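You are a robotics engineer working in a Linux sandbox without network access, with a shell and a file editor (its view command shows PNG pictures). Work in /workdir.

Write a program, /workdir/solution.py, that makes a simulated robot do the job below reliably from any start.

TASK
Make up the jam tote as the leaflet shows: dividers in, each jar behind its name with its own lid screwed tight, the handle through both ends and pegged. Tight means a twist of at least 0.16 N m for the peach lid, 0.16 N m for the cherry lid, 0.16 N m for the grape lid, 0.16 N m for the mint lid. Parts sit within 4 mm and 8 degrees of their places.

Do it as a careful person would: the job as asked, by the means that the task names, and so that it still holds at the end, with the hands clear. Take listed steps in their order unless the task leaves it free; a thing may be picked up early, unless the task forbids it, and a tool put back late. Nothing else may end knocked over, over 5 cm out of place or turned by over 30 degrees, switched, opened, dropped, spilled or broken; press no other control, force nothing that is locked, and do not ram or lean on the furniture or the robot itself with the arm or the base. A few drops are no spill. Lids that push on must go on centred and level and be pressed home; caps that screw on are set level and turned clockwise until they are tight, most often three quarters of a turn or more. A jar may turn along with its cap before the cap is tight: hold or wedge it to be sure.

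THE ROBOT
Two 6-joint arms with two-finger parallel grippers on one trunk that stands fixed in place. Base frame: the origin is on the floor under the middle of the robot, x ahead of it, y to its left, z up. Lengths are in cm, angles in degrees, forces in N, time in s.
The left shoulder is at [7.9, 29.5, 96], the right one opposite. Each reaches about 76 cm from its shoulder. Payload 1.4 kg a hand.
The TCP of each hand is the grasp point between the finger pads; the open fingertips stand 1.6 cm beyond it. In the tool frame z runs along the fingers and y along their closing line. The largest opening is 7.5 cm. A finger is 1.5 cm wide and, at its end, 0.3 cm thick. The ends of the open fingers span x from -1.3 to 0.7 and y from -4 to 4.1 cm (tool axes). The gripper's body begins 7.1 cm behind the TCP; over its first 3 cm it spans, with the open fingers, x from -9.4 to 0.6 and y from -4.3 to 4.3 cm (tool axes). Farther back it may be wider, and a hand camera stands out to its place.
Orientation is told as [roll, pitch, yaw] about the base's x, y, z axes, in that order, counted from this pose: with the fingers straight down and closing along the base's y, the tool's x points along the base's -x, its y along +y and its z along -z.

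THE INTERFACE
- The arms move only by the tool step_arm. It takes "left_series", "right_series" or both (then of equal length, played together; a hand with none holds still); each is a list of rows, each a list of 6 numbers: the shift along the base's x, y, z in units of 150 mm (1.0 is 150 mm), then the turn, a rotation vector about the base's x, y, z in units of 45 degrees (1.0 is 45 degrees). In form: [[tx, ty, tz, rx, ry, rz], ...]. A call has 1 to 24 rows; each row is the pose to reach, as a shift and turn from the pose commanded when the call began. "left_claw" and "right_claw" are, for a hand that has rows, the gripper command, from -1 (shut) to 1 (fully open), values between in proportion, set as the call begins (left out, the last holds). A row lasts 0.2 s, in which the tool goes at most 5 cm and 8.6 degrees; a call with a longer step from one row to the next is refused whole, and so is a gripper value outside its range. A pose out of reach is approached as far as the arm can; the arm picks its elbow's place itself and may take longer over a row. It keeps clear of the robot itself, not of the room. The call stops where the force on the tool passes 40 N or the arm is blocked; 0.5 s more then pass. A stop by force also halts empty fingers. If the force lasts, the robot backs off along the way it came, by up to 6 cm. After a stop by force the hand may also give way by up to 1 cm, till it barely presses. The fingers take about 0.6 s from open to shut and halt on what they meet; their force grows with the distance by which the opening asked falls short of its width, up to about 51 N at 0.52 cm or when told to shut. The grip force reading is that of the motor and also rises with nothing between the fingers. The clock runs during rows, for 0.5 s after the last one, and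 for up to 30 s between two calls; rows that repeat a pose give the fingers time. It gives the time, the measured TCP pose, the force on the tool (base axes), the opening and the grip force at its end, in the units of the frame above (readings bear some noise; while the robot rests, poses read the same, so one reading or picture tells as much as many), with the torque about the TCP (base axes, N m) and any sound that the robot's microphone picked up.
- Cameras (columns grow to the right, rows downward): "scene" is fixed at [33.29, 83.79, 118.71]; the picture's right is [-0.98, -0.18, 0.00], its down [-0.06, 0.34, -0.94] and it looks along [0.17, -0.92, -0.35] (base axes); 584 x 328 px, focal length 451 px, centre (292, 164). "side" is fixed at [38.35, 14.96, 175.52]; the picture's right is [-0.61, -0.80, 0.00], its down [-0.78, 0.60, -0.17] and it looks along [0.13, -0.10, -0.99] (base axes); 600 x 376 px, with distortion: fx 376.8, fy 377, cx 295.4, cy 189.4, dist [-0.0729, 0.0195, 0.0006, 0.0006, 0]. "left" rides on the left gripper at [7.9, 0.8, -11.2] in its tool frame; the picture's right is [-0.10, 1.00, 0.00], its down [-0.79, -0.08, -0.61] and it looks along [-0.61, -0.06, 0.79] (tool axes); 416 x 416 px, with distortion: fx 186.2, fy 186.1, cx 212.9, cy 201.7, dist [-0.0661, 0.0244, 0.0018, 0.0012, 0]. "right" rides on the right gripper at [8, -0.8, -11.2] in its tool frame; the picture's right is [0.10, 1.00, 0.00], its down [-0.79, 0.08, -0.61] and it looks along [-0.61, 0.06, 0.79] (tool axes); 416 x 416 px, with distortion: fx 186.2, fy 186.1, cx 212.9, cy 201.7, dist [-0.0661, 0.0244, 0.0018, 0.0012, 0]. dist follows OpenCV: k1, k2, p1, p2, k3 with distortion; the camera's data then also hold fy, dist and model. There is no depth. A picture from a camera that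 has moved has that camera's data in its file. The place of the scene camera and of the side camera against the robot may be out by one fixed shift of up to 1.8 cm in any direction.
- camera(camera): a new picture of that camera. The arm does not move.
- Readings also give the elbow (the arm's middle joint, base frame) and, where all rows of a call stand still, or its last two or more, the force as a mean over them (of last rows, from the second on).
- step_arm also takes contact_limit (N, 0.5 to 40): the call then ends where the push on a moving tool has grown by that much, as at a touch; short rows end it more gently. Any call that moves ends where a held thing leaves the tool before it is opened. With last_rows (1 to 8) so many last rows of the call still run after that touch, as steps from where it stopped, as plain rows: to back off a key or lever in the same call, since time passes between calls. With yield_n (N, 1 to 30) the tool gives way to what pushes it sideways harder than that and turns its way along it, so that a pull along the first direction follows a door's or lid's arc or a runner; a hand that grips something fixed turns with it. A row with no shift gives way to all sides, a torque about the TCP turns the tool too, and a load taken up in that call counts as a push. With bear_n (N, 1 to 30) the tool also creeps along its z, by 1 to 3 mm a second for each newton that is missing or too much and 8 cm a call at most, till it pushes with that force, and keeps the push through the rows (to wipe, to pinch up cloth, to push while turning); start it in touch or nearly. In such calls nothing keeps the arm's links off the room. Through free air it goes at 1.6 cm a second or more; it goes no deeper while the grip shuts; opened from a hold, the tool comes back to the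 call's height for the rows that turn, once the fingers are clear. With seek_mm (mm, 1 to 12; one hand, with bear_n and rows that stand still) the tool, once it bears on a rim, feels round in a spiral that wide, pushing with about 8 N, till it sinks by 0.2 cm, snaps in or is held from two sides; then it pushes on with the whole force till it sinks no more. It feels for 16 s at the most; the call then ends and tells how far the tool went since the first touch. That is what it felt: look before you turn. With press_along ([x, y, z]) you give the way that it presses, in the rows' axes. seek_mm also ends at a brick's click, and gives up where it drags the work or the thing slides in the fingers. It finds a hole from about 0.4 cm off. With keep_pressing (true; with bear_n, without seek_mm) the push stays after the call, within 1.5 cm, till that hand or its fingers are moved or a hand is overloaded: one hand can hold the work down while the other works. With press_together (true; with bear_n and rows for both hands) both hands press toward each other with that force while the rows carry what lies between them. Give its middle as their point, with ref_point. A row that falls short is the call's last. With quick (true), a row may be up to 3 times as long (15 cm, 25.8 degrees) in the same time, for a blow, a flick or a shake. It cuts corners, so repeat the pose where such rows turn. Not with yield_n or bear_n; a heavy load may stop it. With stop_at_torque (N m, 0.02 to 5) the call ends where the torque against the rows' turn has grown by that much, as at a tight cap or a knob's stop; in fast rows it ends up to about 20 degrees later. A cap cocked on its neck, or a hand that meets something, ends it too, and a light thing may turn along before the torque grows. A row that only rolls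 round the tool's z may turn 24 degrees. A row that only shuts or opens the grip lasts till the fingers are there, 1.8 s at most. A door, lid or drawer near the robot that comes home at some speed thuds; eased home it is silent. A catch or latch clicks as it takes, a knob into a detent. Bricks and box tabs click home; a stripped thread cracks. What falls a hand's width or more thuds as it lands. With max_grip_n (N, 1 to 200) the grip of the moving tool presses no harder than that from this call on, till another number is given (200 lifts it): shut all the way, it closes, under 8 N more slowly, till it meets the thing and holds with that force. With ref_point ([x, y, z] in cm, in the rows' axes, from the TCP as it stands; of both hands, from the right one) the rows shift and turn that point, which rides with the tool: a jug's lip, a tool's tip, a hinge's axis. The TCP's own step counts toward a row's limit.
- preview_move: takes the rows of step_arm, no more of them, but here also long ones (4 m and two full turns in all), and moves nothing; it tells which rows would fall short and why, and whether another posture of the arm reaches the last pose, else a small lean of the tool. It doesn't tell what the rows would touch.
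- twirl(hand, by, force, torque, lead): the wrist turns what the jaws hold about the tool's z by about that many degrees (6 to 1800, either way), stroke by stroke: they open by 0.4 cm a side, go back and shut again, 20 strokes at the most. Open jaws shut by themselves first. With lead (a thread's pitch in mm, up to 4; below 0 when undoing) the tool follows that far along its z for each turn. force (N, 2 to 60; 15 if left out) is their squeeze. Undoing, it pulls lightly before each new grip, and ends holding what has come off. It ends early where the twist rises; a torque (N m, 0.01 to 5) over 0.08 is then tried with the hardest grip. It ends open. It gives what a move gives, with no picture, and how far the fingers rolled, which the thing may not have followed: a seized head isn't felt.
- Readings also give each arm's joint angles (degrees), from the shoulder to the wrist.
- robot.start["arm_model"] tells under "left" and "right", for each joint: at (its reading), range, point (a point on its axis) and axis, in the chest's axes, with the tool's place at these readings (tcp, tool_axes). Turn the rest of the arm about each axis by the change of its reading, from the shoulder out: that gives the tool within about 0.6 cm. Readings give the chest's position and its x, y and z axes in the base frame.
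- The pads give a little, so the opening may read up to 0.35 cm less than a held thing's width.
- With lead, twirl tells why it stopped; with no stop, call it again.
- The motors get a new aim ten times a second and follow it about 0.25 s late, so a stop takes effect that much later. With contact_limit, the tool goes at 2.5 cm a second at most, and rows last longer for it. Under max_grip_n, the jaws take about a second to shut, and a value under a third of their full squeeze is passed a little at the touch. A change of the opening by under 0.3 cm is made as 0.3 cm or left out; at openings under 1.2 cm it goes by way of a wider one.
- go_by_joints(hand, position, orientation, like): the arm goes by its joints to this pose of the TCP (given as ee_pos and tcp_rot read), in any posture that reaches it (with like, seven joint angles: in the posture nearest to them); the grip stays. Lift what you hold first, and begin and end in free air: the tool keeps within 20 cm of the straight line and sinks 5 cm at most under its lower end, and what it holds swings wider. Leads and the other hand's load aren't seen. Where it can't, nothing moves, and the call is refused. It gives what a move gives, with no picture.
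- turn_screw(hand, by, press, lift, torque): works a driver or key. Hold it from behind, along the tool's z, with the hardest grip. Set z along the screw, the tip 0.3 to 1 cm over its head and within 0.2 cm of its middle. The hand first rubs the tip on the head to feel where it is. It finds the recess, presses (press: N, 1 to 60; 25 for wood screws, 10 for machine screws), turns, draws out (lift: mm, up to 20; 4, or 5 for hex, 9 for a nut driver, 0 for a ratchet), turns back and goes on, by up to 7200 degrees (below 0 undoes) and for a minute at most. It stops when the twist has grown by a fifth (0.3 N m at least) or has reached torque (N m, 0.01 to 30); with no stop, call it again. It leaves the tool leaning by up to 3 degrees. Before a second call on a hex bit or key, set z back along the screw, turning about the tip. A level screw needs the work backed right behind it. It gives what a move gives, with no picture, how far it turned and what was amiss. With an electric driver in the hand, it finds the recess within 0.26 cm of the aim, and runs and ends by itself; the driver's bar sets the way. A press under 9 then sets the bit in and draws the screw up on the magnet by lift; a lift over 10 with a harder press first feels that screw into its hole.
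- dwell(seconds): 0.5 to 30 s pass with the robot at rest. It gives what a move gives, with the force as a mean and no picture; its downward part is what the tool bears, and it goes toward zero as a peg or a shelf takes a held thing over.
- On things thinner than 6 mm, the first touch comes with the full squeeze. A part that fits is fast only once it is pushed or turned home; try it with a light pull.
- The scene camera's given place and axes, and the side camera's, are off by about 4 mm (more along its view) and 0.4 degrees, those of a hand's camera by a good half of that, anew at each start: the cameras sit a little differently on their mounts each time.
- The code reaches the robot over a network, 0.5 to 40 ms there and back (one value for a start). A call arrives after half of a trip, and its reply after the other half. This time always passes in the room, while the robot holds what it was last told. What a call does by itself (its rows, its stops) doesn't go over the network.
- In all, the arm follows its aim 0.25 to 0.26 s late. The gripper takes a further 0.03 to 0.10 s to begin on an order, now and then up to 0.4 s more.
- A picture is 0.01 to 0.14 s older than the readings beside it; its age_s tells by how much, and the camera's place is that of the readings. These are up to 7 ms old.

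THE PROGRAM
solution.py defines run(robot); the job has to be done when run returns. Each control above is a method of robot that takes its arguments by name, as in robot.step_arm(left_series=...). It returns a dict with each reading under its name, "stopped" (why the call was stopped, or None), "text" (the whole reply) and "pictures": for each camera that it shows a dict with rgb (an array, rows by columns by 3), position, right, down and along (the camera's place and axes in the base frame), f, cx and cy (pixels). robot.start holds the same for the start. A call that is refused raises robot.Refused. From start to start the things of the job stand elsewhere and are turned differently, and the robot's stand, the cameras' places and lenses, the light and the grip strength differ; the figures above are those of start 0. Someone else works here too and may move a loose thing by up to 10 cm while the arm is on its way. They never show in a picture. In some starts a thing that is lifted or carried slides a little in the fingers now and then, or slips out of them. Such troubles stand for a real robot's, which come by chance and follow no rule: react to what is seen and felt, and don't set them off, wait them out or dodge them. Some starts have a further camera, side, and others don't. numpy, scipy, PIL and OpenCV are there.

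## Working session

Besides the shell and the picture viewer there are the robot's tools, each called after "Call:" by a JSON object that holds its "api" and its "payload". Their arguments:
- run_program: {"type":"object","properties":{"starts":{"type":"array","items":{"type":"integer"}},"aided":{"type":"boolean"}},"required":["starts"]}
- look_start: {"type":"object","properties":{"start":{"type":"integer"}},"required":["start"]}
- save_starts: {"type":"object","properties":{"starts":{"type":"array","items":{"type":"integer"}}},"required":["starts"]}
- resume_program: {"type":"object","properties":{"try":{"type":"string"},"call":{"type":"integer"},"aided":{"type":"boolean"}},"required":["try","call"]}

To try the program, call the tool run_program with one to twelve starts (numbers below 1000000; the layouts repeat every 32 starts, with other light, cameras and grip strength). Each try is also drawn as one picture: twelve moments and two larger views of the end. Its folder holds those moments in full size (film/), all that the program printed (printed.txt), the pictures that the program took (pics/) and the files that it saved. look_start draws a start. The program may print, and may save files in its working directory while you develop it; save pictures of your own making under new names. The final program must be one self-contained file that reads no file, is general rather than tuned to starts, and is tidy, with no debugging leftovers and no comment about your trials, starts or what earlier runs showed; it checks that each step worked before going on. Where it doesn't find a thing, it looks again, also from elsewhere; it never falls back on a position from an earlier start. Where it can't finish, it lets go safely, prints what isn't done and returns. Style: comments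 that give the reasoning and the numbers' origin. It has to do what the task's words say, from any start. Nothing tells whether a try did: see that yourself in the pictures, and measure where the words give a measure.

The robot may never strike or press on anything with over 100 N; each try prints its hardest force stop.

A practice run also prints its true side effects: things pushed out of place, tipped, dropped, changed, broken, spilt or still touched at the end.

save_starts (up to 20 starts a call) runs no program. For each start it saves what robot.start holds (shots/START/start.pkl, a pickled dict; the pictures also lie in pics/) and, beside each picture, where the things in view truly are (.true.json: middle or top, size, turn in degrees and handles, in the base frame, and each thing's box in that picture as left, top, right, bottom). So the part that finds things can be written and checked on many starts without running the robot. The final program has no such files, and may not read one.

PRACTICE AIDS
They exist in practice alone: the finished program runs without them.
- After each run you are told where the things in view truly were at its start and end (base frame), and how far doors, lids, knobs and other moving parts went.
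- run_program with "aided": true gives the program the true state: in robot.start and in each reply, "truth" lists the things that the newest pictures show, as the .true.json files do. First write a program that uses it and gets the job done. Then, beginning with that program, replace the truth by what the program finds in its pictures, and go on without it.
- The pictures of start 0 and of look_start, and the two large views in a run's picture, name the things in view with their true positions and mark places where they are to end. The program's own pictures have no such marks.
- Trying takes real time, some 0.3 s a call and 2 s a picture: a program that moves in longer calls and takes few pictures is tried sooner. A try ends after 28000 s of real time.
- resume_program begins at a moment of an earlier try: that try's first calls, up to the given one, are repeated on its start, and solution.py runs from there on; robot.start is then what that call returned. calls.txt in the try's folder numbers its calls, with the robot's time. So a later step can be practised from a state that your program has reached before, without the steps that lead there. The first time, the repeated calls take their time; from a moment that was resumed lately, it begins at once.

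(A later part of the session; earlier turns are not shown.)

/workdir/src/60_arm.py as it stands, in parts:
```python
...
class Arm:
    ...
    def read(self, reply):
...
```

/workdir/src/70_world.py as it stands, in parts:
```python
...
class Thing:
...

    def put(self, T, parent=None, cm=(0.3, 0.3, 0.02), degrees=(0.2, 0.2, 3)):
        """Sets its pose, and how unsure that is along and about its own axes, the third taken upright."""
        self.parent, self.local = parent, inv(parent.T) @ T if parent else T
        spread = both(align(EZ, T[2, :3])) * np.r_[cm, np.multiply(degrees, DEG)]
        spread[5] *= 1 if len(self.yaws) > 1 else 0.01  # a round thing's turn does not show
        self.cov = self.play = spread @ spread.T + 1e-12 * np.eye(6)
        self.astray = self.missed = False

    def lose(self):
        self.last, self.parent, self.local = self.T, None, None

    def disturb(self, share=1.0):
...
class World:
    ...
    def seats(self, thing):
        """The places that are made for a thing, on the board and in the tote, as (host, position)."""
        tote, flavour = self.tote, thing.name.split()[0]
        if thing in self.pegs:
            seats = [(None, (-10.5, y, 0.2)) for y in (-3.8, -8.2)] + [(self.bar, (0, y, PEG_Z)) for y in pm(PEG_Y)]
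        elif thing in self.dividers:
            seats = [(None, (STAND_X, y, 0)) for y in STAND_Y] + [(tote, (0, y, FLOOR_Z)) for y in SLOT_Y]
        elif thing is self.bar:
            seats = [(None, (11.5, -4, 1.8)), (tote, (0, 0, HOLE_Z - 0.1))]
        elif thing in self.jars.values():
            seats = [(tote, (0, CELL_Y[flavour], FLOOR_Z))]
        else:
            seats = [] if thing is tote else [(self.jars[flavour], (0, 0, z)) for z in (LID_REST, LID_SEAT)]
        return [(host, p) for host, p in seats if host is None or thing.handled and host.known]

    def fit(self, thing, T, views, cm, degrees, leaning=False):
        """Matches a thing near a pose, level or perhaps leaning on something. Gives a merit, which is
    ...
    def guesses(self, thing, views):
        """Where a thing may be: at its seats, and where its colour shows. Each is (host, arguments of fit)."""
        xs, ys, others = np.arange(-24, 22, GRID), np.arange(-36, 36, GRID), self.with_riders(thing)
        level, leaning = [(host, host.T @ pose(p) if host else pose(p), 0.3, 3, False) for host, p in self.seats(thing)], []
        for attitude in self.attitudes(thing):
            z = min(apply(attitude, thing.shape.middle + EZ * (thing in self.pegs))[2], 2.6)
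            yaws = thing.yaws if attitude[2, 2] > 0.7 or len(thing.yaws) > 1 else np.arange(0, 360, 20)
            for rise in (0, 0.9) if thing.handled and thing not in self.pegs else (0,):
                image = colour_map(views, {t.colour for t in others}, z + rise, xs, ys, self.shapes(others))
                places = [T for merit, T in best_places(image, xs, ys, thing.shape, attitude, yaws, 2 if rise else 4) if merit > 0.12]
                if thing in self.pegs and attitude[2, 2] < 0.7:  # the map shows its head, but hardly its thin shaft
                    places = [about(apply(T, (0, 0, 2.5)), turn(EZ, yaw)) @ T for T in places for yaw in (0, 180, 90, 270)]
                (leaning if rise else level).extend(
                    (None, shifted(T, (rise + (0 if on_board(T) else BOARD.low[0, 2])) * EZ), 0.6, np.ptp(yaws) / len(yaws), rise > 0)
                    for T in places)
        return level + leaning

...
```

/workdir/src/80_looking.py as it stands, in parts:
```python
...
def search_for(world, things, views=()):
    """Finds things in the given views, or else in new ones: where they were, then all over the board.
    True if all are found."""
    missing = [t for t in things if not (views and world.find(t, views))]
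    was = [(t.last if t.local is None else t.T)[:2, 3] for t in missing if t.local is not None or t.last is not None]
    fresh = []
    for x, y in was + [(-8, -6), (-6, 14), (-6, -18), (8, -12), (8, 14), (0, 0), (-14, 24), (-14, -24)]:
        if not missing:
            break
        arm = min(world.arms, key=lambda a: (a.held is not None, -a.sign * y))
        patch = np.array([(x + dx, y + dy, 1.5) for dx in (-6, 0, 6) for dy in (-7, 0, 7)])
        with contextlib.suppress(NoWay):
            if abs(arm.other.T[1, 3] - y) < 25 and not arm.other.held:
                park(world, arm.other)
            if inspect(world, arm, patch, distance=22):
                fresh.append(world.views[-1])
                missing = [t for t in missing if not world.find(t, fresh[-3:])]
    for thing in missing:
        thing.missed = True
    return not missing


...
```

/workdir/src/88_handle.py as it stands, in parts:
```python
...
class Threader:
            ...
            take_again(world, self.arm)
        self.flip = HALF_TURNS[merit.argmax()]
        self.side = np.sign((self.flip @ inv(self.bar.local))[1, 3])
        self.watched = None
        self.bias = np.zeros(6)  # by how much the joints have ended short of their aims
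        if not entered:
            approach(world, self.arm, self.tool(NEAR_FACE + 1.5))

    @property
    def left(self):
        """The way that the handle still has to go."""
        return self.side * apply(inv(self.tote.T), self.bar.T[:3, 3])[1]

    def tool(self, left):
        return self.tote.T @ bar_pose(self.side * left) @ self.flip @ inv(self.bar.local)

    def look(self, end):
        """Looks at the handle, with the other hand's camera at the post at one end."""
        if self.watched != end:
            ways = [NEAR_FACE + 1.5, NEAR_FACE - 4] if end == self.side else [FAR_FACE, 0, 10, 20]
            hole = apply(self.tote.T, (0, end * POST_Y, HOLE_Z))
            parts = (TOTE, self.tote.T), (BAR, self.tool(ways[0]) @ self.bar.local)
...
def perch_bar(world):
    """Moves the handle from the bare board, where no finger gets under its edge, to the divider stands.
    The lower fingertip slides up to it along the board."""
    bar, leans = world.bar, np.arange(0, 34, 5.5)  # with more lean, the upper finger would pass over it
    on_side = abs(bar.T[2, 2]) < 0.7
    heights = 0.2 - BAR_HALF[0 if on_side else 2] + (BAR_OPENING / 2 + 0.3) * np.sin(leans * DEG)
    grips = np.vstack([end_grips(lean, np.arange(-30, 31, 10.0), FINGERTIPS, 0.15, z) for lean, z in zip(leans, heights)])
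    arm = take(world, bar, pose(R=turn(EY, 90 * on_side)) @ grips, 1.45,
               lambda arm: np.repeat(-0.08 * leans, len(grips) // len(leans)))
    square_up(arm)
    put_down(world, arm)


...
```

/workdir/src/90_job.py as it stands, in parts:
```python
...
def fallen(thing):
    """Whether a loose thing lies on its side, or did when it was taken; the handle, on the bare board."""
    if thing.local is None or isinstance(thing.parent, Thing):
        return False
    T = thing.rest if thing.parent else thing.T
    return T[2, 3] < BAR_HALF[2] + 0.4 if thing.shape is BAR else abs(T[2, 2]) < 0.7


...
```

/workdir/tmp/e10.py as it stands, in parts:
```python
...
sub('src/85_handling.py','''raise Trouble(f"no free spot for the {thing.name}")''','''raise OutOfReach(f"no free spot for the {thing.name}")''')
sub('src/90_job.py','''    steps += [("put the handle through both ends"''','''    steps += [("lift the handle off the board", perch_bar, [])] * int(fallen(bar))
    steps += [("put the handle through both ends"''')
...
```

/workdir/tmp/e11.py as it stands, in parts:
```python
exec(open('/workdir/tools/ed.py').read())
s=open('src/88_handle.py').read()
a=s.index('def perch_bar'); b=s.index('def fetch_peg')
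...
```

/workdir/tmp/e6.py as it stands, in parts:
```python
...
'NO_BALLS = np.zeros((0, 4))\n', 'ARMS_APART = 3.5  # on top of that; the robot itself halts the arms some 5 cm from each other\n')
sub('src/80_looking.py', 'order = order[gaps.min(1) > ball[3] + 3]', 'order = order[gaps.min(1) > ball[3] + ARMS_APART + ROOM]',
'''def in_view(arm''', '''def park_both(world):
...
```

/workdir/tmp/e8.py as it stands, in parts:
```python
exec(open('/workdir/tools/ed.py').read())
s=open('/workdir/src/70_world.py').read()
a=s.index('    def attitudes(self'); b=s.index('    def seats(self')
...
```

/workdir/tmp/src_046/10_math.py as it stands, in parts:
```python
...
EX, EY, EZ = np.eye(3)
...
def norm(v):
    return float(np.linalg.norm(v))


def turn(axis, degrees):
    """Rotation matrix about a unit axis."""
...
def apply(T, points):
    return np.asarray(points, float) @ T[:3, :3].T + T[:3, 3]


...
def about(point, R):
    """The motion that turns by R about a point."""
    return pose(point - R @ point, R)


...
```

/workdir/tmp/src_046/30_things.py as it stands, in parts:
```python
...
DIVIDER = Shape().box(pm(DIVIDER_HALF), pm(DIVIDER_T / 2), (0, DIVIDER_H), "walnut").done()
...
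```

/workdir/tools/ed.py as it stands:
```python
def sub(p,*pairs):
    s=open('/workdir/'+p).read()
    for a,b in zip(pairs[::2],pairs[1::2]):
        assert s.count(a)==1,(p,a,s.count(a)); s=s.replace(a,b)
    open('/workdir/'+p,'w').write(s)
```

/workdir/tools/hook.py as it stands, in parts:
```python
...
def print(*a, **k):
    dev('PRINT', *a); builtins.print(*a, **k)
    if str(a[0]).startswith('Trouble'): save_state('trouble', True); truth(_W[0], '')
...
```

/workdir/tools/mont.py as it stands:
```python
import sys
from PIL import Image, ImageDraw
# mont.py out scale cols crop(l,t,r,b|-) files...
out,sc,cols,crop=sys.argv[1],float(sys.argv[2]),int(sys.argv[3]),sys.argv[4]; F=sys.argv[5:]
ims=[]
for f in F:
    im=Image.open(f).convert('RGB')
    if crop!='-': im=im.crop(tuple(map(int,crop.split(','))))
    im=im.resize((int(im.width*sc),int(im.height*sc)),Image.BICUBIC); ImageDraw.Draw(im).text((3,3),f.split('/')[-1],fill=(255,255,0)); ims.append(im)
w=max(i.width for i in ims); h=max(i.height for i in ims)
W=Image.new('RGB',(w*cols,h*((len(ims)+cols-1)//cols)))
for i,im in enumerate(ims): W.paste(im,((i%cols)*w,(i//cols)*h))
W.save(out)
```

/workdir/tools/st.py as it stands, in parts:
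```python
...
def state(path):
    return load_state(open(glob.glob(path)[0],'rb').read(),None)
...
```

Call:
{"api": "run_program", "payload": {"starts": [1,10,2,7,12,3,13,15]}}

```text
start 1: the program ran to its end; ended at 201 s after 106 calls; force stops 0; side effects: none; picture: runs/051_start1/film.png
truly, at the start (base frame, cm): divider middle [45.5, 3.5, 76.4], turned -90.0 degrees; divider middle [45.5, -1.5, 76.4], turned -90.0 degrees; peach jam jar middle [61.0, 18.5, 77.4], turned -90.0 degrees; cherry jam jar middle [43.7, 17.3, 77.4], turned -106.0 degrees; grape jam jar middle [53.0, 13.0, 77.4], turned -90.0 degrees; mint jam jar middle [67.5, 12.5, 77.4], turned -90.0 degrees; handle bar middle [67.5, -8.0, 76.6], turned -90.0 degrees; handle peg middle [45.5, -7.8, 76.6], turned -90.0 degrees; handle peg middle [45.5, -12.2, 76.6], turned -90.0 degrees; peach lid middle [53.0, -21.0, 75.4], turned -90.0 degrees; cherry lid middle [61.0, -26.5, 75.4], turned -90.0 degrees; grape lid middle [44.5, -19.0, 75.4], turned -90.0 degrees; mint lid middle [45.5, -26.8, 75.4], turned -90.0 degrees; wooden tote middle [56.0, -4.0, 81.1], turned -90.0 degrees; prep board middle [56.0, -4.0, 75.4], turned -90.0 degrees; orange t-shirt middle [61.1, 39.3, 77.2], its own corners (two of the hem, then the upper outer ends) [[61.6, 31.4, 74.1], [60.7, 38.6, 74.1], [70.9, 44.2, 74.1], [53.4, 33.8, 74.1]], the middle of its top edge [63.3, 47.7, 74.5], 21% lying open
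truly, at the end (base frame, cm): divider middle [55.8, 1.9, 77.0], turned -90.0 degrees; divider middle [55.9, -8.7, 77.0], turned -90.0 degrees; peach jam jar middle [61.0, 18.5, 77.4], turned -90.0 degrees; cherry jam jar middle [43.7, 17.3, 77.4], turned -106.0 degrees; grape jam jar middle [53.0, 13.0, 77.4], turned -90.0 degrees; mint jam jar middle [67.5, 12.5, 77.4], turned -90.0 degrees; handle bar middle [71.2, -8.0, 75.5], turned -90.0 degrees; handle peg middle [45.5, -7.8, 76.6], turned -90.0 degrees; handle peg middle [45.5, -12.2, 76.6], turned -90.0 degrees; peach lid middle [53.0, -21.0, 75.4], turned -90.0 degrees; cherry lid middle [61.0, -26.5, 75.4], turned -90.0 degrees; grape lid middle [44.5, -19.0, 75.4], turned -90.0 degrees; mint lid middle [45.5, -26.8, 75.4], turned -90.0 degrees; orange t-shirt middle [61.1, 39.3, 77.2], its own corners (two of the hem, then the upper outer ends) [[61.6, 31.4, 74.1], [60.7, 38.6, 74.1], [70.9, 44.2, 74.1], [53.4, 33.8, 74.1]], the middle of its top edge [63.3, 47.7, 74.5], 21% lying open; wooden tote middle [55.8, -3.4, 81.1], turned -90.0 degrees; prep board middle [56.0, -4.0, 75.4], turned -90.0 degrees
Trouble (put the handle through both ends): (practice) dropped the handle
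Trouble (lift the handle off the board): the handle is out of reach
Trouble (lift the handle off the board): the handle is out of reach
Trouble (lift the handle off the board): the handle is out of reach
Trouble (lift the handle off the board): the handle is out of reach
Trouble (lift the handle off the board): the handle is out of reach
Trouble (lift the handle off the board): the handle is out of reach
Not done: lift the handle off the board; put the handle through both ends

start 10: the program ran to its end; ended at 365 s after 197 calls; force stops 0; side effects: none; picture: runs/051_start10/film.png
truly, at the start (base frame, cm): divider middle [45.5, -1.5, 76.4], turned -90.0 degrees; divider middle [45.5, -6.5, 76.4], turned -90.0 degrees; peach jam jar middle [61.0, 13.5, 77.4], turned -90.0 degrees; cherry jam jar middle [43.1, 15.3, 77.4], turned 81.0 degrees; grape jam jar middle [53.0, 8.0, 77.4], turned -90.0 degrees; mint jam jar middle [67.5, 7.5, 77.4], turned -90.0 degrees; handle bar middle [67.5, -13.0, 76.6], turned -90.0 degrees; handle peg middle [45.5, -12.8, 76.6], turned -90.0 degrees; handle peg middle [45.5, -17.2, 76.6], turned -90.0 degrees; peach lid middle [53.0, -26.0, 75.4], turned -90.0 degrees; cherry lid middle [61.0, -31.5, 75.4], turned -90.0 degrees; grape lid middle [44.5, -24.0, 75.4], turned -90.0 degrees; mint lid middle [45.5, -31.8, 75.4], turned -90.0 degrees; wooden tote middle [56.0, -9.0, 81.1], turned -90.0 degrees; prep board middle [56.0, -9.0, 75.4], turned -90.0 degrees; orange t-shirt middle [61.1, 34.3, 77.2], its own corners (two of the hem, then the upper outer ends) [[61.6, 26.4, 74.1], [60.7, 33.6, 74.1], [70.9, 39.2, 74.1], [53.4, 28.8, 74.1]], the middle of its top edge [63.3, 42.7, 74.5], 21%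 lying open
truly, at the end (base frame, cm): divider middle [55.9, -3.9, 77.0], turned -90.0 degrees; divider middle [55.9, -14.4, 77.0], turned -90.0 degrees; peach jam jar middle [61.0, 13.5, 77.4], turned -90.0 degrees; cherry jam jar middle [43.1, 15.3, 77.4], turned 81.0 degrees; grape jam jar middle [53.0, 8.0, 77.4], turned -90.0 degrees; mint jam jar middle [67.5, 7.5, 77.4], turned -90.0 degrees; handle bar middle [55.8, -9.2, 85.4], turned 89.0 degrees; handle peg middle [45.5, -12.8, 76.6], turned -90.0 degrees; handle peg middle [45.5, -17.2, 76.6], turned -90.0 degrees; peach lid middle [53.0, -26.0, 75.4], turned -90.0 degrees; cherry lid middle [61.0, -31.5, 75.4], turned -90.0 degrees; grape lid middle [44.5, -24.0, 75.4], turned -90.0 degrees; mint lid middle [45.5, -31.8, 75.4], turned -90.0 degrees; orange t-shirt middle [61.1, 34.3, 77.2], its own corners (two of the hem, then the upper outer ends) [[61.6, 26.4, 74.1], [60.7, 33.6, 74.1], [70.9, 39.2, 74.1], [53.4, 28.8, 74.1]], the middle of its top edge [63.3, 42.7, 74.5], 21% lying open; wooden tote middle [55.8, -9.1, 81.1], turned -90.0 degrees; prep board middle [56.0, -9.0, 75.4], turned -90.0 degrees
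Trouble (put the handle through both ends): (practice) dropped the handle
The tote is made up.

start 2: the program ran to its end; ended at 424 s after 224 calls; force stops 0; side effects: none; picture: runs/051_start2/film.png
truly, at the start (base frame, cm): divider middle [45.5, 3.5, 76.4], turned -90.0 degrees; divider middle [45.5, -1.5, 76.4], turned -90.0 degrees; peach jam jar middle [61.0, 18.5, 77.4], turned -90.0 degrees; cherry jam jar middle [45.0, 18.5, 77.4], turned -90.0 degrees; grape jam jar middle [53.1, 11.4, 77.4], turned 81.0 degrees; mint jam jar middle [67.5, 12.5, 77.4], turned -90.0 degrees; handle bar middle [67.5, -8.0, 76.6], turned -90.0 degrees; handle peg middle [45.5, -7.8, 76.6], turned -90.0 degrees; handle peg middle [45.5, -12.2, 76.6], turned -90.0 degrees; peach lid middle [53.0, -21.0, 75.4], turned -90.0 degrees; cherry lid middle [61.0, -26.5, 75.4], turned -90.0 degrees; grape lid middle [46.1, -20.1, 75.4], turned 139.0 degrees; mint lid middle [45.5, -26.8, 75.4], turned -90.0 degrees; wooden tote middle [56.0, -4.0, 81.1], turned -90.0 degrees; prep board middle [56.0, -4.0, 75.4], turned -90.0 degrees; orange t-shirt middle [61.1, 39.3, 77.2], its own corners (two of the hem, then the upper outer ends) [[61.6, 31.4, 74.1], [60.7, 38.6, 74.1], [70.9, 44.2, 74.1], [53.4, 33.8, 74.1]], the middle of its top edge [63.3, 47.7, 74.5], 21% lying open
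truly, at the end (base frame, cm): divider middle [55.8, 1.7, 77.0], turned -89.0 degrees; divider middle [55.9, -8.9, 77.0], turned -89.0 degrees; peach jam jar middle [61.0, 18.5, 77.4], turned -90.0 degrees; cherry jam jar middle [45.0, 18.5, 77.4], turned -90.0 degrees; grape jam jar middle [53.1, 11.4, 77.4], turned 81.0 degrees; mint jam jar middle [67.5, 12.5, 77.4], turned -90.0 degrees; handle bar middle [55.8, -3.7, 85.4], turned -90.0 degrees; handle peg middle [45.5, -7.8, 76.6], turned -90.0 degrees; handle peg middle [45.5, -12.2, 76.6], turned -90.0 degrees; peach lid middle [53.0, -21.0, 75.4], turned -90.0 degrees; cherry lid middle [61.0, -26.5, 75.4], turned -90.0 degrees; grape lid middle [46.1, -20.1, 75.4], turned 139.0 degrees; mint lid middle [45.5, -26.8, 75.4], turned -90.0 degrees; orange t-shirt middle [61.1, 39.3, 77.2], its own corners (two of the hem, then the upper outer ends) [[61.6, 31.4, 74.1], [60.7, 38.6, 74.1], [70.9, 44.2, 74.1], [53.4, 33.8, 74.1]], the middle of its top edge [63.3, 47.7, 74.5], 21% lying open; wooden tote middle [55.9, -3.6, 81.1], turned -90.0 degrees; prep board middle [56.0, -4.0, 75.4], turned -90.0 degrees
Trouble (put the handle through both ends): (practice) dropped the handle
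Trouble (put the handle through both ends): the fingers missed the handle
Trouble (put the handle through both ends): the handle had to be moved first
The tote is made up.

start 7: the program ran to its end; ended at 71 s after 33 calls; force stops 0; side effects: none; picture: runs/051_start7/film.png
truly, at the start (base frame, cm): divider middle [45.5, 3.5, 76.4], turned -90.0 degrees; divider middle [45.5, -1.5, 76.4], turned -90.0 degrees; peach jam jar middle [61.0, 18.5, 77.4], turned -90.0 degrees; cherry jam jar middle [45.0, 18.5, 77.4], turned -90.0 degrees; grape jam jar middle [53.0, 13.0, 77.4], turned -90.0 degrees; mint jam jar middle [67.5, 12.5, 77.4], turned -90.0 degrees; handle bar middle [67.5, -8.0, 76.6], turned -90.0 degrees; handle peg middle [45.5, -7.8, 76.6], turned -90.0 degrees; handle peg middle [45.5, -12.2, 76.6], turned -90.0 degrees; peach lid middle [53.0, -21.0, 75.4], turned -90.0 degrees; cherry lid middle [61.0, -26.5, 75.4], turned -90.0 degrees; grape lid middle [43.6, -19.8, 75.4], turned -85.0 degrees; mint lid middle [45.5, -26.8, 75.4], turned -90.0 degrees; wooden tote middle [56.0, -4.0, 81.1], turned -90.0 degrees; prep board middle [56.0, -4.0, 75.4], turned -90.0 degrees; orange t-shirt middle [61.1, 39.3, 77.2], its own corners (two of the hem, then the upper outer ends) [[61.6, 31.4, 74.1], [60.7, 38.6, 74.1], [70.9, 44.2, 74.1], [53.4, 33.8, 74.1]], the middle of its top edge [63.3, 47.7, 74.5], 21% lying open
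truly, at the end (base frame, cm): divider middle [45.5, 3.3, 76.4], turned -90.0 degrees; divider middle [45.5, -1.5, 76.4], turned -90.0 degrees; peach jam jar middle [43.0, 10.4, 77.0], turned 114.0 degrees; cherry jam jar middle [45.0, 18.5, 77.4], turned -90.0 degrees; grape jam jar middle [53.0, 13.0, 77.4], turned -90.0 degrees; mint jam jar middle [67.5, 12.5, 77.4], turned -90.0 degrees; handle bar middle [67.5, -8.0, 76.6], turned -90.0 degrees; handle peg middle [45.5, -7.8, 76.6], turned -90.0 degrees; handle peg middle [45.5, -12.2, 76.6], turned -90.0 degrees; peach lid middle [53.0, -21.0, 75.4], turned -90.0 degrees; cherry lid middle [61.0, -26.5, 75.4], turned -90.0 degrees; grape lid middle [43.6, -19.8, 75.4], turned -85.0 degrees; mint lid middle [45.5, -26.8, 75.4], turned -90.0 degrees; orange t-shirt middle [61.1, 39.3, 77.2], its own corners (two of the hem, then the upper outer ends) [[61.6, 31.4, 74.1], [60.7, 38.6, 74.1], [70.9, 44.2, 74.1], [53.4, 33.8, 74.1]], the middle of its top edge [63.3, 47.7, 74.5], 21% lying open; wooden tote middle [56.0, -4.0, 81.1], turned -90.0 degrees; prep board middle [56.0, -4.0, 75.4], turned -90.0 degrees
Trouble (put the peach jar behind its name): (practice) dropped the peach jar
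The tote is made up.

start 12: the program ran to its end; ended at 405 s after 172 calls; force stops 0; side effects: none; picture: runs/051_start12/film.png
truly, at the start (base frame, cm): divider middle [45.5, -1.5, 76.4], turned -90.0 degrees; divider middle [45.5, -6.5, 76.4], turned -90.0 degrees; peach jam jar middle [61.0, 13.5, 77.4], turned -90.0 degrees; cherry jam jar middle [45.0, 13.5, 77.4], turned -90.0 degrees; grape jam jar middle [53.0, 8.0, 77.4], turned -90.0 degrees; mint jam jar middle [67.5, 7.5, 77.4], turned -90.0 degrees; handle bar middle [67.5, -13.0, 76.6], turned -90.0 degrees; handle peg middle [45.5, -12.8, 76.6], turned -90.0 degrees; handle peg middle [45.5, -17.2, 76.6], turned -90.0 degrees; peach lid middle [53.3, -24.8, 75.4], turned 101.0 degrees; cherry lid middle [62.7, -31.7, 75.4], turned -58.0 degrees; grape lid middle [44.5, -24.0, 75.4], turned -90.0 degrees; mint lid middle [45.5, -31.8, 75.4], turned -90.0 degrees; orange t-shirt middle [61.1, 34.3, 77.2], its own corners (two of the hem, then the upper outer ends) [[61.6, 26.4, 74.1], [60.7, 33.6, 74.1], [70.9, 39.2, 74.1], [53.4, 28.8, 74.1]], the middle of its top edge [63.3, 42.7, 74.5], 21% lying open
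truly, at the end (base frame, cm): divider middle [45.5, -1.5, 76.4], turned -90.0 degrees; divider middle [45.5, -6.5, 76.4], turned -90.0 degrees; peach jam jar middle [61.0, 13.5, 77.4], turned -90.0 degrees; cherry jam jar middle [45.0, 13.5, 77.4], turned -90.0 degrees; grape jam jar middle [44.6, 2.7, 77.4], turned -113.0 degrees; mint jam jar middle [67.5, 7.5, 77.4], turned -90.0 degrees; handle bar middle [67.5, -13.0, 76.6], turned -90.0 degrees; handle peg middle [45.5, -12.8, 76.6], turned -90.0 degrees; handle peg middle [45.5, -17.2, 76.6], turned -90.0 degrees; peach lid middle [53.3, -24.8, 75.4], turned 101.0 degrees; cherry lid middle [62.7, -31.7, 75.4], turned -58.0 degrees; grape lid middle [44.5, -24.0, 75.4], turned -90.0 degrees; mint lid middle [45.5, -31.8, 75.4], turned -90.0 degrees; orange t-shirt middle [61.1, 34.3, 77.2], its own corners (two of the hem, then the upper outer ends) [[61.6, 26.4, 74.1], [60.7, 33.6, 74.1], [70.9, 39.2, 74.1], [53.4, 28.8, 74.1]], the middle of its top edge [63.3, 42.7, 74.5], 21% lying open; wooden tote middle [56.0, -9.0, 81.1], turned -90.0 degrees; prep board middle [56.0, -9.0, 75.4], turned -90.0 degrees
Trouble (put the grape jar behind its name): (practice) dropped the grape jar
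Trouble (stand the grape jar up): the grape jar had to be moved first
Trouble (put the grape jar behind its name): the grape jar was moved
Trouble (put the grape jar behind its name): the fingers missed the grape jar
Trouble (put the grape jar behind its name): the grape jar seems to have moved
Trouble (put the grape jar behind its name): the grape jar seems to have moved
Trouble (put the grape jar behind its name): the fingers missed the grape jar
Not done: put the grape jar behind its name

start 3: the program ran to its end; ended at 180 s after 73 calls; force stops 0; side effects: none; picture: runs/051_start3/film.png
truly, at the start (base frame, cm): divider middle [45.5, 13.5, 76.4], turned -90.0 degrees; divider middle [45.5, 8.5, 76.4], turned -90.0 degrees; peach jam jar middle [61.0, 28.5, 77.4], turned -90.0 degrees; cherry jam jar middle [44.5, 27.1, 77.4], turned 159.0 degrees; grape jam jar middle [53.0, 23.0, 77.4], turned -90.0 degrees; mint jam jar middle [67.5, 22.5, 77.4], turned -90.0 degrees; handle bar middle [67.5, 2.0, 76.6], turned -90.0 degrees; handle peg middle [45.5, 2.2, 76.6], turned -90.0 degrees; handle peg middle [45.5, -2.2, 76.6], turned -90.0 degrees; peach lid middle [53.0, -11.0, 75.4], turned -90.0 degrees; cherry lid middle [61.0, -16.5, 75.4], turned -90.0 degrees; grape lid middle [44.5, -9.0, 75.4], turned -90.0 degrees; mint lid middle [45.5, -16.8, 75.4], turned -90.0 degrees; wooden tote middle [56.0, 6.0, 81.1], turned -90.0 degrees; prep board middle [56.0, 6.0, 75.4], turned -90.0 degrees
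truly, at the end (base frame, cm): divider middle [45.5, 13.5, 76.4], turned -90.0 degrees; divider middle [45.5, 8.5, 76.4], turned -90.0 degrees; peach jam jar middle [61.0, 28.5, 77.4], turned -90.0 degrees; cherry jam jar middle [44.5, 27.1, 77.4], turned 159.0 degrees; grape jam jar middle [53.0, 23.0, 77.4], turned -90.0 degrees; mint jam jar middle [62.2, 7.3, 77.0], turned 24.0 degrees; handle bar middle [67.5, 2.0, 76.6], turned -90.0 degrees; handle peg middle [45.5, 2.2, 76.6], turned -90.0 degrees; handle peg middle [45.5, -2.2, 76.6], turned -90.0 degrees; peach lid middle [53.0, -11.0, 75.4], turned -90.0 degrees; cherry lid middle [61.0, -16.5, 75.4], turned -90.0 degrees; grape lid middle [44.5, -9.0, 75.4], turned -90.0 degrees; mint lid middle [45.5, -16.8, 75.4], turned -90.0 degrees; orange t-shirt middle [61.1, 49.3, 77.2], its own corners (two of the hem, then the upper outer ends) [[61.5, 41.4, 74.1], [60.7, 48.6, 74.1], [70.9, 54.2, 74.1], [53.4, 43.8, 74.1]], the middle of its top edge [63.3, 57.7, 74.5], 21% lying open; wooden tote middle [56.0, 6.0, 81.1], turned -90.0 degrees; prep board middle [56.0, 6.0, 75.4], turned -90.0 degrees
Trouble (put the mint jar behind its name): (practice) dropped the mint jar
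Trouble (put the mint jar behind its name): the mint jar is out of reach
Trouble (stand the mint jar up): the mint jar is out of reach
Trouble (stand the mint jar up): the mint jar is out of reach
Trouble (stand the mint jar up): the mint jar is out of reach
Trouble (stand the mint jar up): the mint jar is out of reach
Trouble (stand the mint jar up): the mint jar is out of reach
Trouble (stand the mint jar up): the mint jar is out of reach
Not done: stand the mint jar up; put the mint jar behind its name

start 13: the program ran to its end; ended at 114 s after 63 calls; force stops 0; side effects: none; picture: runs/051_start13/film.png
truly, at the start (base frame, cm): divider middle [45.5, 13.5, 76.4], turned -90.0 degrees; divider middle [45.5, 8.5, 76.4], turned -90.0 degrees; peach jam jar middle [61.0, 28.5, 77.4], turned -90.0 degrees; cherry jam jar middle [45.0, 28.5, 77.4], turned -90.0 degrees; grape jam jar middle [54.0, 24.6, 77.4], turned -85.0 degrees; mint jam jar middle [67.5, 22.5, 77.4], turned -90.0 degrees; handle bar middle [67.5, 2.0, 76.6], turned -90.0 degrees; handle peg middle [45.5, 2.2, 76.6], turned -90.0 degrees; handle peg middle [45.5, -2.2, 76.6], turned -90.0 degrees; peach lid middle [52.1, -12.9, 75.4], turned -100.0 degrees; cherry lid middle [61.0, -16.5, 75.4], turned -90.0 degrees; grape lid middle [44.5, -9.0, 75.4], turned -90.0 degrees; mint lid middle [45.5, -16.8, 75.4], turned -90.0 degrees; wooden tote middle [56.0, 6.0, 81.1], turned -90.0 degrees; prep board middle [56.0, 6.0, 75.4], turned -90.0 degrees; orange t-shirt middle [61.1, 49.3, 77.2], its own corners (two of the hem, then the upper outer ends) [[61.6, 41.4, 74.1], [60.7, 48.6, 74.1], [70.9, 54.2, 74.1], [53.4, 43.8, 74.1]], the middle of its top edge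 [63.3, 57.7, 74.5], 21% lying open
truly, at the end (base frame, cm): divider middle [51.6, 23.2, 76.4], turned -139.0 degrees; divider middle [56.0, 11.2, 77.0], turned -90.0 degrees; peach jam jar middle [61.0, 28.5, 77.4], turned -90.0 degrees; cherry jam jar middle [45.0, 28.5, 77.4], turned -90.0 degrees; grape jam jar middle [54.0, 24.6, 77.4], turned -85.0 degrees; mint jam jar middle [67.5, 22.5, 77.4], turned -90.0 degrees; handle bar middle [67.5, 2.0, 76.6], turned -90.0 degrees; handle peg middle [45.5, 2.2, 76.6], turned -90.0 degrees; handle peg middle [45.5, -2.2, 76.6], turned -90.0 degrees; peach lid middle [52.1, -12.9, 75.4], turned -100.0 degrees; cherry lid middle [61.0, -16.5, 75.4], turned -90.0 degrees; grape lid middle [44.5, -9.0, 75.4], turned -90.0 degrees; mint lid middle [45.5, -16.8, 75.4], turned -90.0 degrees; orange t-shirt middle [61.1, 49.3, 77.2], its own corners (two of the hem, then the upper outer ends) [[61.6, 41.4, 74.1], [60.7, 48.6, 74.1], [70.9, 54.2, 74.1], [53.4, 43.8, 74.1]], the middle of its top edge [63.3, 57.7, 74.5], 21% lying open; wooden tote middle [56.0, 6.0, 81.1], turned -90.0 degrees; prep board middle [56.0, 6.0, 75.4], turned -90.0 degrees
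Trouble (put the left divider in): (practice) dropped the divider
Trouble (put the right divider in): the divider is out of reach
Trouble (put the right divider in): the divider is out of reach
Trouble (put the right divider in): the divider is out of reach
Trouble (put the right divider in): the divider is out of reach
Trouble (put the right divider in): the divider is out of reach
Trouble (put the right divider in): the divider is out of reach
Not done: put the right divider in

start 15: the program ran to its end; ended at 411 s after 233 calls; force stops 0; side effects: none; picture: runs/051_start15/film.png
truly, at the start (base frame, cm): divider middle [45.5, -1.5, 76.4], turned -90.0 degrees; divider middle [45.5, -6.5, 76.4], turned -90.0 degrees; peach jam jar middle [59.6, 14.6, 77.4], turned 100.0 degrees; cherry jam jar middle [45.0, 13.5, 77.4], turned -90.0 degrees; grape jam jar middle [52.0, 9.9, 77.4], turned 68.0 degrees; mint jam jar middle [67.5, 7.5, 77.4], turned -90.0 degrees; handle bar middle [67.5, -13.0, 76.6], turned -90.0 degrees; handle peg middle [45.5, -12.8, 76.6], turned -90.0 degrees; handle peg middle [45.5, -17.2, 76.6], turned -90.0 degrees; peach lid middle [53.0, -26.0, 75.4], turned -90.0 degrees; cherry lid middle [61.0, -31.5, 75.4], turned -90.0 degrees; grape lid middle [46.2, -24.4, 75.4], turned -158.0 degrees; mint lid middle [45.5, -31.8, 75.4], turned -90.0 degrees; wooden tote middle [56.0, -9.0, 81.1], turned -90.0 degrees; prep board middle [56.0, -9.0, 75.4], turned -90.0 degrees; orange t-shirt middle [61.1, 34.3, 77.2], its own corners (two of the hem, then the upper outer ends) [[61.6, 26.4, 74.1], [60.7, 33.6, 74.1], [70.9, 39.2, 74.1], [53.4, 28.8, 74.1]], the middle of its top edge [63.3, 42.7, 74.5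], 21% lying open
truly, at the end (base frame, cm): divider middle [55.7, -3.8, 77.0], turned -90.0 degrees; divider middle [55.6, -14.4, 77.0], turned -90.0 degrees; peach jam jar middle [59.6, 14.6, 77.4], turned 100.0 degrees; cherry jam jar middle [45.0, 13.5, 77.4], turned -90.0 degrees; grape jam jar middle [52.0, 9.9, 77.4], turned 68.0 degrees; mint jam jar middle [67.5, 7.5, 77.4], turned -90.0 degrees; handle bar middle [55.6, -9.1, 85.4], turned -90.0 degrees; handle peg middle [45.5, -12.8, 76.6], turned -90.0 degrees; handle peg middle [45.5, -17.2, 76.6], turned -90.0 degrees; peach lid middle [53.0, -26.0, 75.4], turned -90.0 degrees; cherry lid middle [61.0, -31.5, 75.4], turned -90.0 degrees; grape lid middle [46.2, -24.4, 75.4], turned -158.0 degrees; mint lid middle [45.5, -31.8, 75.4], turned -90.0 degrees; orange t-shirt middle [61.1, 34.3, 77.2], its own corners (two of the hem, then the upper outer ends) [[61.6, 26.4, 74.1], [60.7, 33.6, 74.1], [70.9, 39.2, 74.1], [53.4, 28.8, 74.1]], the middle of its top edge [63.3, 42.7, 74.5], 21% lying open; wooden tote middle [55.7, -9.1, 81.1], turned -90.0 degrees; prep board middle [56.0, -9.0, 75.4], turned -90.0 degrees
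Trouble (put the handle through both ends): (practice) dropped the handle
Trouble (put the handle through both ends): the handle had to be moved first
Trouble (put the handle through both ends): the fingers missed the handle
Trouble (put the handle through both ends): the handle was moved
The tote is made up.
```

```bash
cd /workdir; sed -n '/SCEN/,$p' runs/051_start7/dev.txt | grep -v "TEXT\|TRUTH" | cut -c1-170 | head -12; sed -n '/SCEN/,$p' runs/051_start12/dev.txt | grep -v "TEXT\|TRUTH\|STATE\|recover\|tote" | cut -c1-170 | head -48; python3 tools/mont.py tmp/m.jpg 0.5 3 - runs/051_start7/look003*.jpg runs/051_start13/look006*.jpg $(ls runs/051_start12/look*.jpg | awk 'NR%4==2' | tail -9) runs/051_start3/look007*
```

```text
[23] SCEN drop at [-14.5    8.93   7.65] 60.66081868709392
[24] PRINT Trouble (put the peach jar behind its name): (practice) dropped the peach jar
[24] STATE trouble
[27] travel calls 1 0.1s left at [-4.05  2.61 10.39] course -1 tilt 43 q [-40. -45.  64.  35. -24. -30.] err [-0.03  0.   -0.02]
[28] look True 0.4s l 0.79/1707 [-0.03 -0.06  0.02] | tote 0.84/1064 [ 0.06  0.03  0.02 -0.03 -0.13 -0.25]
[28] recover calls 4 0.7s 
[29] travel calls 1 0.1s left at [-14.72   7.05   9.79] course -11 tilt 27 q [-45. -44.  57.  71. -25. -29.] err [ 0.07  0.08 -0.14]
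[30] look True 0.3s l 0.85/1070 [ 0.03  0.07 -0.03]
[31] look True 0.2s l 0.84/1077 [-0.   -0.01 -0.  ]
[32] travel calls 1 0.0s left at [-20.13  36.72  26.2 ] course -12 tilt 15 q [  7. -89.  81.  82.   7.  19.] err [-0.06  0.06  0.05]
[33] travel calls 1 0.0s right at [-22.36 -27.24  26.2 ] course 8 tilt 15 q [ -3. -90.  83.  85.  -3. -12.] err [ 0.2   0.04 -0.06]
[33] PRINT The tote is made up.
[28] SCEN drop at [-8.27 10.98  8.95] 59.79683414887762
[29] PRINT Trouble (put the grape jar behind its name): (practice) dropped the grape jar
[32] travel calls 1 0.1s right at [-0.37 -3.29 10.16] course 22 tilt 33 q [ 22. -51.  71.  34.   6.  -2.] err [0.02 0.28 0.11]
[34] travel calls 1 0.1s right at [-22.17 -21.64  26.2 ] course 8 tilt 15 q [ -1. -95.  87.  80.  -1.  -8.] err [ 0.03  0.01 -0.12]
[35] travel calls 1 0.0s left at [-6.12 13.64  8.24] course -46 tilt 27 q [-33. -47.  68.  43.  -6.  16.] err [ 0.08 -0.1   0.08]
[36] look True 0.2s l 0.82/1028 [0.12 0.06 0.07]
[37] travel calls 1 0.0s left at [-19.94  42.32  26.2 ] course -12 tilt 15 q [  8. -87.  80.  83.   6.  18.] err [0.06 0.02 0.05]
[38] travel calls 1 0.0s right at [-5.57 -5.3   9.34] course 75 tilt 22 q [ 24. -57.  81.  41.  -2. -51.] err [0.09 0.04 0.05]
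[39] look True 0.3s r 0.86/1357 [-0.06  0.05  0.04]
[40] travel calls 1 0.0s right at [-22.17 -21.64  26.2 ] course 8 tilt 15 q [ -1. -95.  87.  80.  -1.  -8.] err [ 0.05 -0.02  0.  ]
[42] travel calls 2 0.0s left at [-9.6  13.44  7.28] course -107 tilt 20 q [-42. -44.  67.  55. -15.  63.] err [0.04 0.03 0.01]
[43] look True 0.2s l 0.81/970 [-0.19 -0.1  -0.11]
[44] travel calls 1 0.0s right at [ -2.14 -23.7    6.59] course 45 tilt 29 q [ -8. -45.  66.  53. -25. -48.] err [-0.04  0.09  0.02]
[45] look True 0.2s r 0.78/909 [0.06 0.12 0.06]
[46] travel calls 1 0.1s right at [  5.89 -12.09  11.66] course 80 tilt 31 q [  9. -43.  54.  50. -16. -71.] err [0.07 0.05 0.35]
[47] look True 0.2s r 0.83/765 [-0.07  0.   -0.01]
[48] travel calls 1 0.6s left at [ 4.33 16.23 12.18] course -126 tilt 25 q [-28. -36.  43.  59.  -5.  96.] err [-0.02 -0.05  0.06]
[49] look True 0.2s l 0.84/540 [-0.03  0.14 -0.12]
[51] travel calls 2 0.1s right at [-22.17 -21.64  26.2 ] course 8 tilt 15 q [ -1. -95.  87.  81.  -1.  -8.] err [0.1 0.  0. ]
[52] travel calls 1 0.2s left at [-7.59  1.35 12.36] course -81 tilt 34 q [-43. -45.  57.  43.   4.  41.] err [ 0.06  0.05 -0.2 ]
[53] look True 0.3s l 0.82/1558 [0.09 0.02 0.06]
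[54] travel calls 1 0.2s left at [-17.06  22.25   8.68] course -37 tilt 29 q [-16. -64.  94.  47.  27.  13.] err [-0.08  0.    0.05]
[55] look True 0.2s l 0.81/492 [ 0.02 -0.02  0.08]
[57] travel calls 1 0.1s left at [-12.48  13.86   9.56] course -1 tilt 9 q [-31. -47.  61.  66.   0. -31.] err [ 0.12 -0.15 -0.01]
[58] look True 0.3s l 0.87/1280 [-0.08  0.02 -0.03] | grape jar 0.53/74 [ 0.09 -0.69  0.1   0.12  0.39  0.95]
[61] look True 0.3s l 0.86/1228 [-0.03  0.03 -0.01] | grape jar 0.62/118 [ 0.04  0.01 -0.22 -0.06  0.74 -0.77]
[63] settle calls 2 0.0s (True, array([ 0.2 ,  0.06,  0.01, -0.06,  0.  ,  0.3 ]))
[66] pick calls 11 0.9s left grape jar gap 4.36
[68] travel calls 2 0.8s left at [-12.24  15.1    6.61] course -142 tilt 8 q [-35. -43.  61.  77.   8. 106.] err [-0.02  0.    0.02]
[69] look True 0.2s l 0.79/785 [-0.06  0.03 -0.04] | grape jar 0.57/119 [-0.08 -0.01 -0.05  1.24 -1.28 -0.97]
[71] look True 0.2s l 0.78/681 [-0.03  0.05 -0.  ] | grape jar 0.57/118 [-0.03  0.05 -0.01  0.03  0.05 -0.04]
[74] press_home calls 3 0.0s (np.True_, array([ 0.14, -0.02,  0.15, -0.23, -0.4 ,  0.3 ]))
[77] look True 0.7s l 0.78/815 [ 0.07 -0.03 -0.08] | grape jar 0.45/105 [ 0.12 -0.37  0.   -0.34 -0.25  3.19]
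[77] put_down calls 11 6.0s 
[77] stand_up TROUBLE the grape jar had to be moved first
[77] PRINT Trouble (stand the grape jar up): the grape jar had to be moved first
[79] travel calls 2 0.1s left at [-2.59  2.44 10.74] course -21 tilt 38 q [-39. -36.  44.  44.  -9. -16.] err [-0.08  0.14 -0.25]
[83] travel calls 2 0.1s left at [-12.54  14.33   8.99] course -141 tilt 28 q [-48. -51.  82.  52. -25.  92.] err [ 0.14 -0.05  0.35]
[84] look True 0.3s l 0.78/1190 [ 0.02  0.04 -0.01] | grape jar 0.56/53 [ 0.18  0.14 -0.   -0.17 -0.14  1.71]
[87] look True 0.2s l 0.82/932 [ 0.03 -0.02  0.04] | grape jar 0.51/62 [ 0.02  0.01 -0.   -0.01 -0.02  0.17]
[87] settle calls 0 0.0s (True, array([-0.04, -0.03, -0.09, -0.04, -0.06, -0.26]))
[90] pick calls 10 0.8s left grape jar gap 4.32
[92] travel calls 2 0.6s left at [-13.79  12.46   7.04] course -4 tilt 70 q [-49. -57. 123. -39. -41. -21.] err [ 0.06 -0.04  0.06]
[93] look True 0.3s l 0.66/1130 [ 0.05 -0.11  0.04] | grape jar 0.60/60 [ 0.04 -0.04  0.34 -0.07 -1.53 -0.13]
[96] look True 0.3s l 0.71/890 [-0.    0.02  0.04] | grape jar 0.67/56 [-0.    0.02  0.04 -0.1   0.24  0.06]
[99] press_home calls 3 0.0s (np.False_, array([ 0.47, -0.26,  0.87, -1.01, -2.07,  0.93]))
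[102] look True 0.6s l 0.70/804 [-0.04  0.01 -0.04] | grape jar 0.49/56 [ 2.53 -0.71 -0.05  0.02 -0.11 -0.  ]
[102] put_down calls 12 2.3s 
```

View /workdir/tmp/m.jpg

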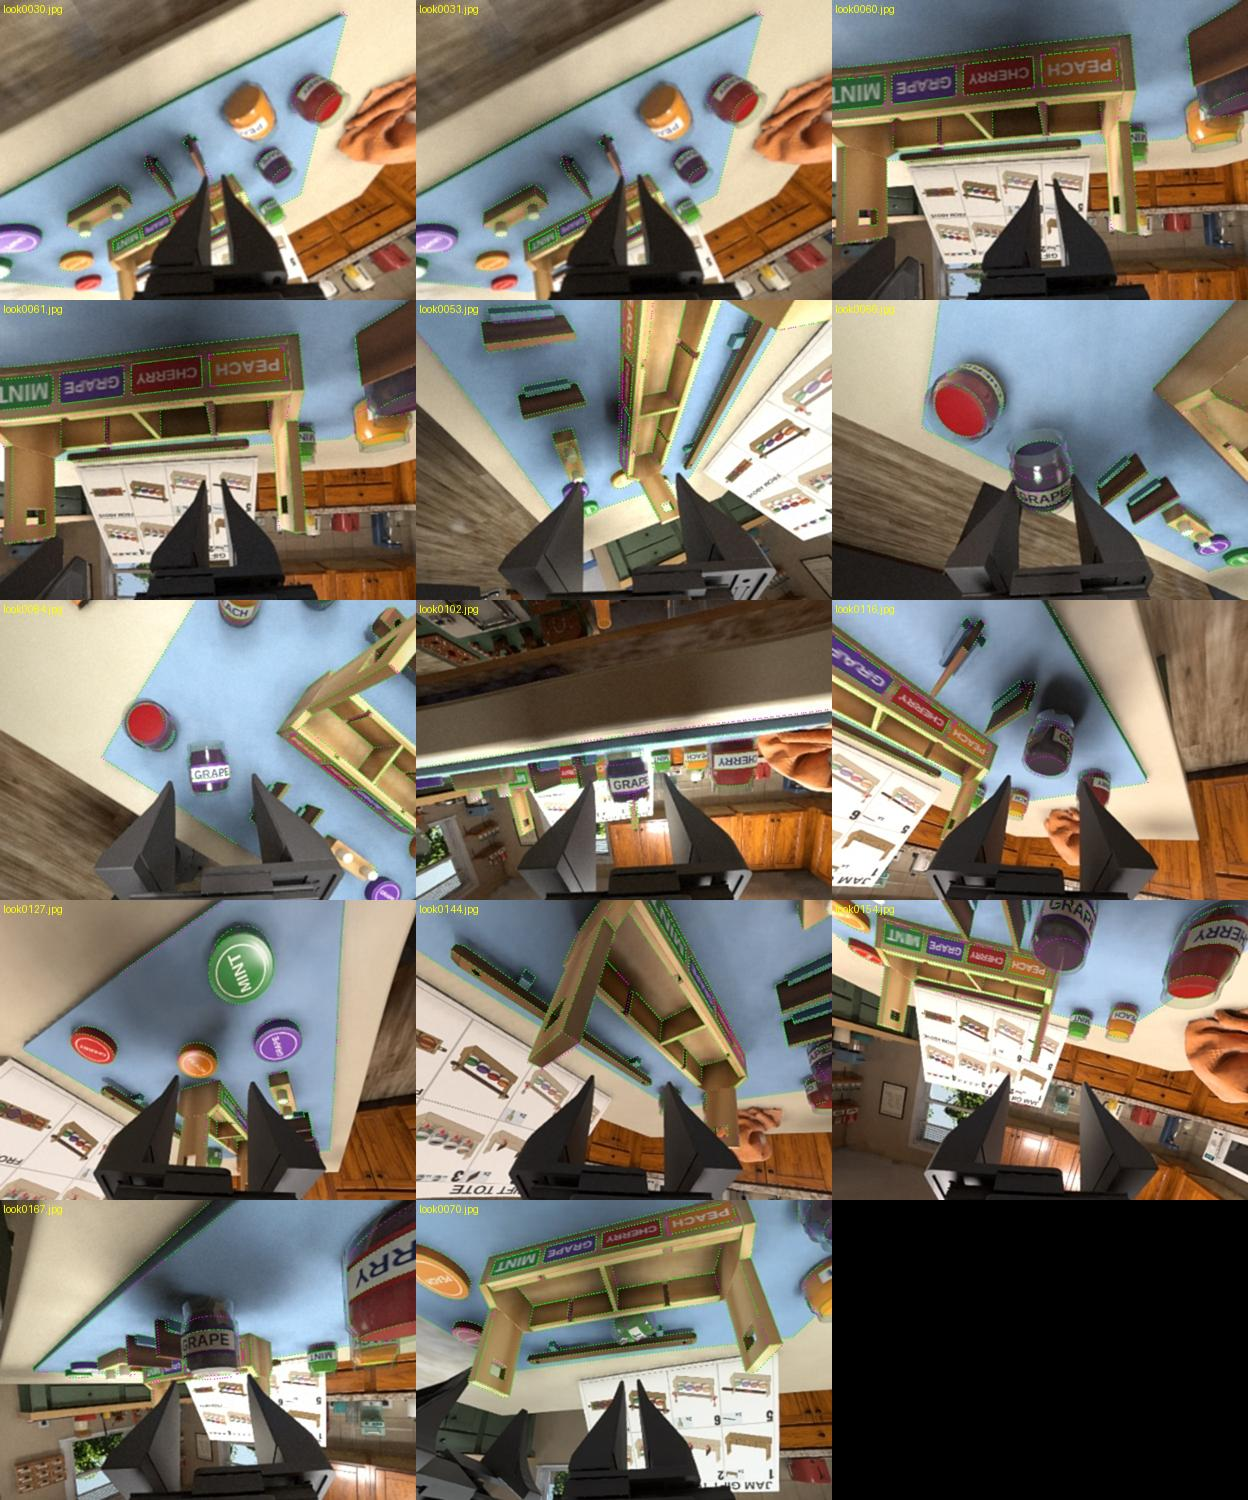

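```bash
cd /workdir && cat > tmp/e12.py <<'EOF'
exec(open('/workdir/tools/ed.py').read())
sub('src/70_world.py',
'''        return [(host, p) for host, p in seats if host is None or thing.handled and host.known]
''','''        # Little shows of a thing in the tote, so those seats count only if it was last seen near them.
        return [(host, p) for host, p in seats if host is None or thing.handled and host.known
                and norm((apply(host.T, p) - thing.latest[:3, 3])[:2]) < 6]
''',
'''    def put(self, T, parent''','''    @property
    def latest(self):
        """Its pose, or where it was when it got lost. None if it was never found."""
        return self.T if self.known else self.last

    def put(self, T, parent''',
'''        self.last, self.parent, self.local = self.T, None, None
''','''        self.last, self.parent, self.local = self.latest, None, None
''',
'''                if thing in self.pegs and attitude[2, 2] < 0.7:  # the map shows its head, but hardly its thin shaft
                    places = [about(apply(T, (0, 0, 2.5)), turn(EZ, yaw)) @ T for T in places for yaw in (0, 180, 90, 270)]
''','''                if len(yaws) > len(thing.yaws):  # the map hardly shows which way a lying jar or peg points
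                    places = [about(apply(T, (0, 0, 2.5)), turn(EZ, yaw)) @ T for T in places for yaw in (0, 180, 90, 270)]
''')
sub('src/80_looking.py','''    was = [(t.last if t.local is None else t.T)[:2, 3] for t in missing if t.local is not None or t.last is not None]
''','''    was = [t.latest[:2, 3] for t in missing if t.latest is not None]
''')
sub('src/90_job.py','''else abs(T[2, 2]) < 0.7''','''else abs(T[2, 2]) < (0.94 if thing.shape is DIVIDER else 0.7)''',
'''lies on its side, or did''','''lies on its side or leans, or did''')
sub('src/88_handle.py','''    bar, leans = world.bar, np.arange(0, 34, 5.5)  # with more lean, the upper finger would pass over it
    on_side = abs(bar.T[2, 2]) < 0.7
''','''    bar, on_side = world.bar, abs(world.bar.T[2, 2]) < 0.7
    leans = np.arange(0, 40 if on_side else 34, 5.5)  # with more, the upper finger would pass over it
''')
EOF
python3 tmp/e12.py; cat > tmp/t3.py <<'EOF'
exec(open('/workdir/tools/st.py').read())
import time
for d,st,pics,fl in (('051_start12','state_0029*',(36,39,43),'grape'),('051_start7','state_0024*',(30,31),'peach')):
    w=state('/workdir/runs/%s/state_*end*'%d if fl=='peach' else '/workdir/runs/%s/state_0077*'%d)
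    print(len(w.views))
    if not w.views: continue
    t=w.jars[fl]; t.lose()
    for k in range(len(w.views)):
      t0=time.time(); r=[]
      for g in w.guesses(t,w.views[k:k+1]):
        m,T=w.fit(t,g[1],w.views[k:k+1],*g[2:]); r.append((round(m,2),g[4],apply(T,t.shape.middle).round(1),T[:3,2].round(1)))
      print(k,'%.1fs'%(time.time()-t0),len(r),*sorted(r,key=lambda x:-x[0])[:3],sep='\n   ')
EOF
OMP_NUM_THREADS=1 python3 tmp/t3.py
```

```text
4
0
   0.8s
   20
   (np.float64(0.75), False, array([-13.1,  13.1,   2.2]), array([-1. , -0.1,  0. ]))
   (np.float64(0.75), False, array([-13.2,  13.1,   2.2]), array([-1. , -0.1,  0. ]))
   (np.float64(0.7), True, array([-13.2,  13.1,   2.2]), array([-1. , -0.1, -0. ]))
1
   0.8s
   25
   (np.float64(0.65), True, array([-11.9,  15.6,   5.2]), array([0.8, 0.6, 0. ]))
   (np.float64(0.43), True, array([-12.9,  15.3,   3.7]), array([-0.8, -0.5, -0.3]))
   (np.float64(0.42), False, array([-14.1,  15.2,   2.2]), array([-0.8, -0.5,  0. ]))
2
   0.8s
   25
   (np.float64(0.65), True, array([-11.6,  15.7,   2.5]), array([ 0.8,  0.6, -0. ]))
   (np.float64(0.6), False, array([-11.8,  15.6,   2.2]), array([0.8, 0.7, 0. ]))
   (np.float64(0.5), False, array([-12.6,  15.3,   2.2]), array([-0.2,  1. ,  0. ]))
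3
   0.7s
   20
   (np.float64(0.68), False, array([-11.4,  15.4,   2.2]), array([ 0.8,  0.6, -0. ]))
   (np.float64(0.62), True, array([-11.3,  15.4,   2.4]), array([ 0.8,  0.6, -0. ]))
   (np.float64(0.49), False, array([-11.8,  15. ,   2.2]), array([-0.8, -0.6,  0. ]))
0
```

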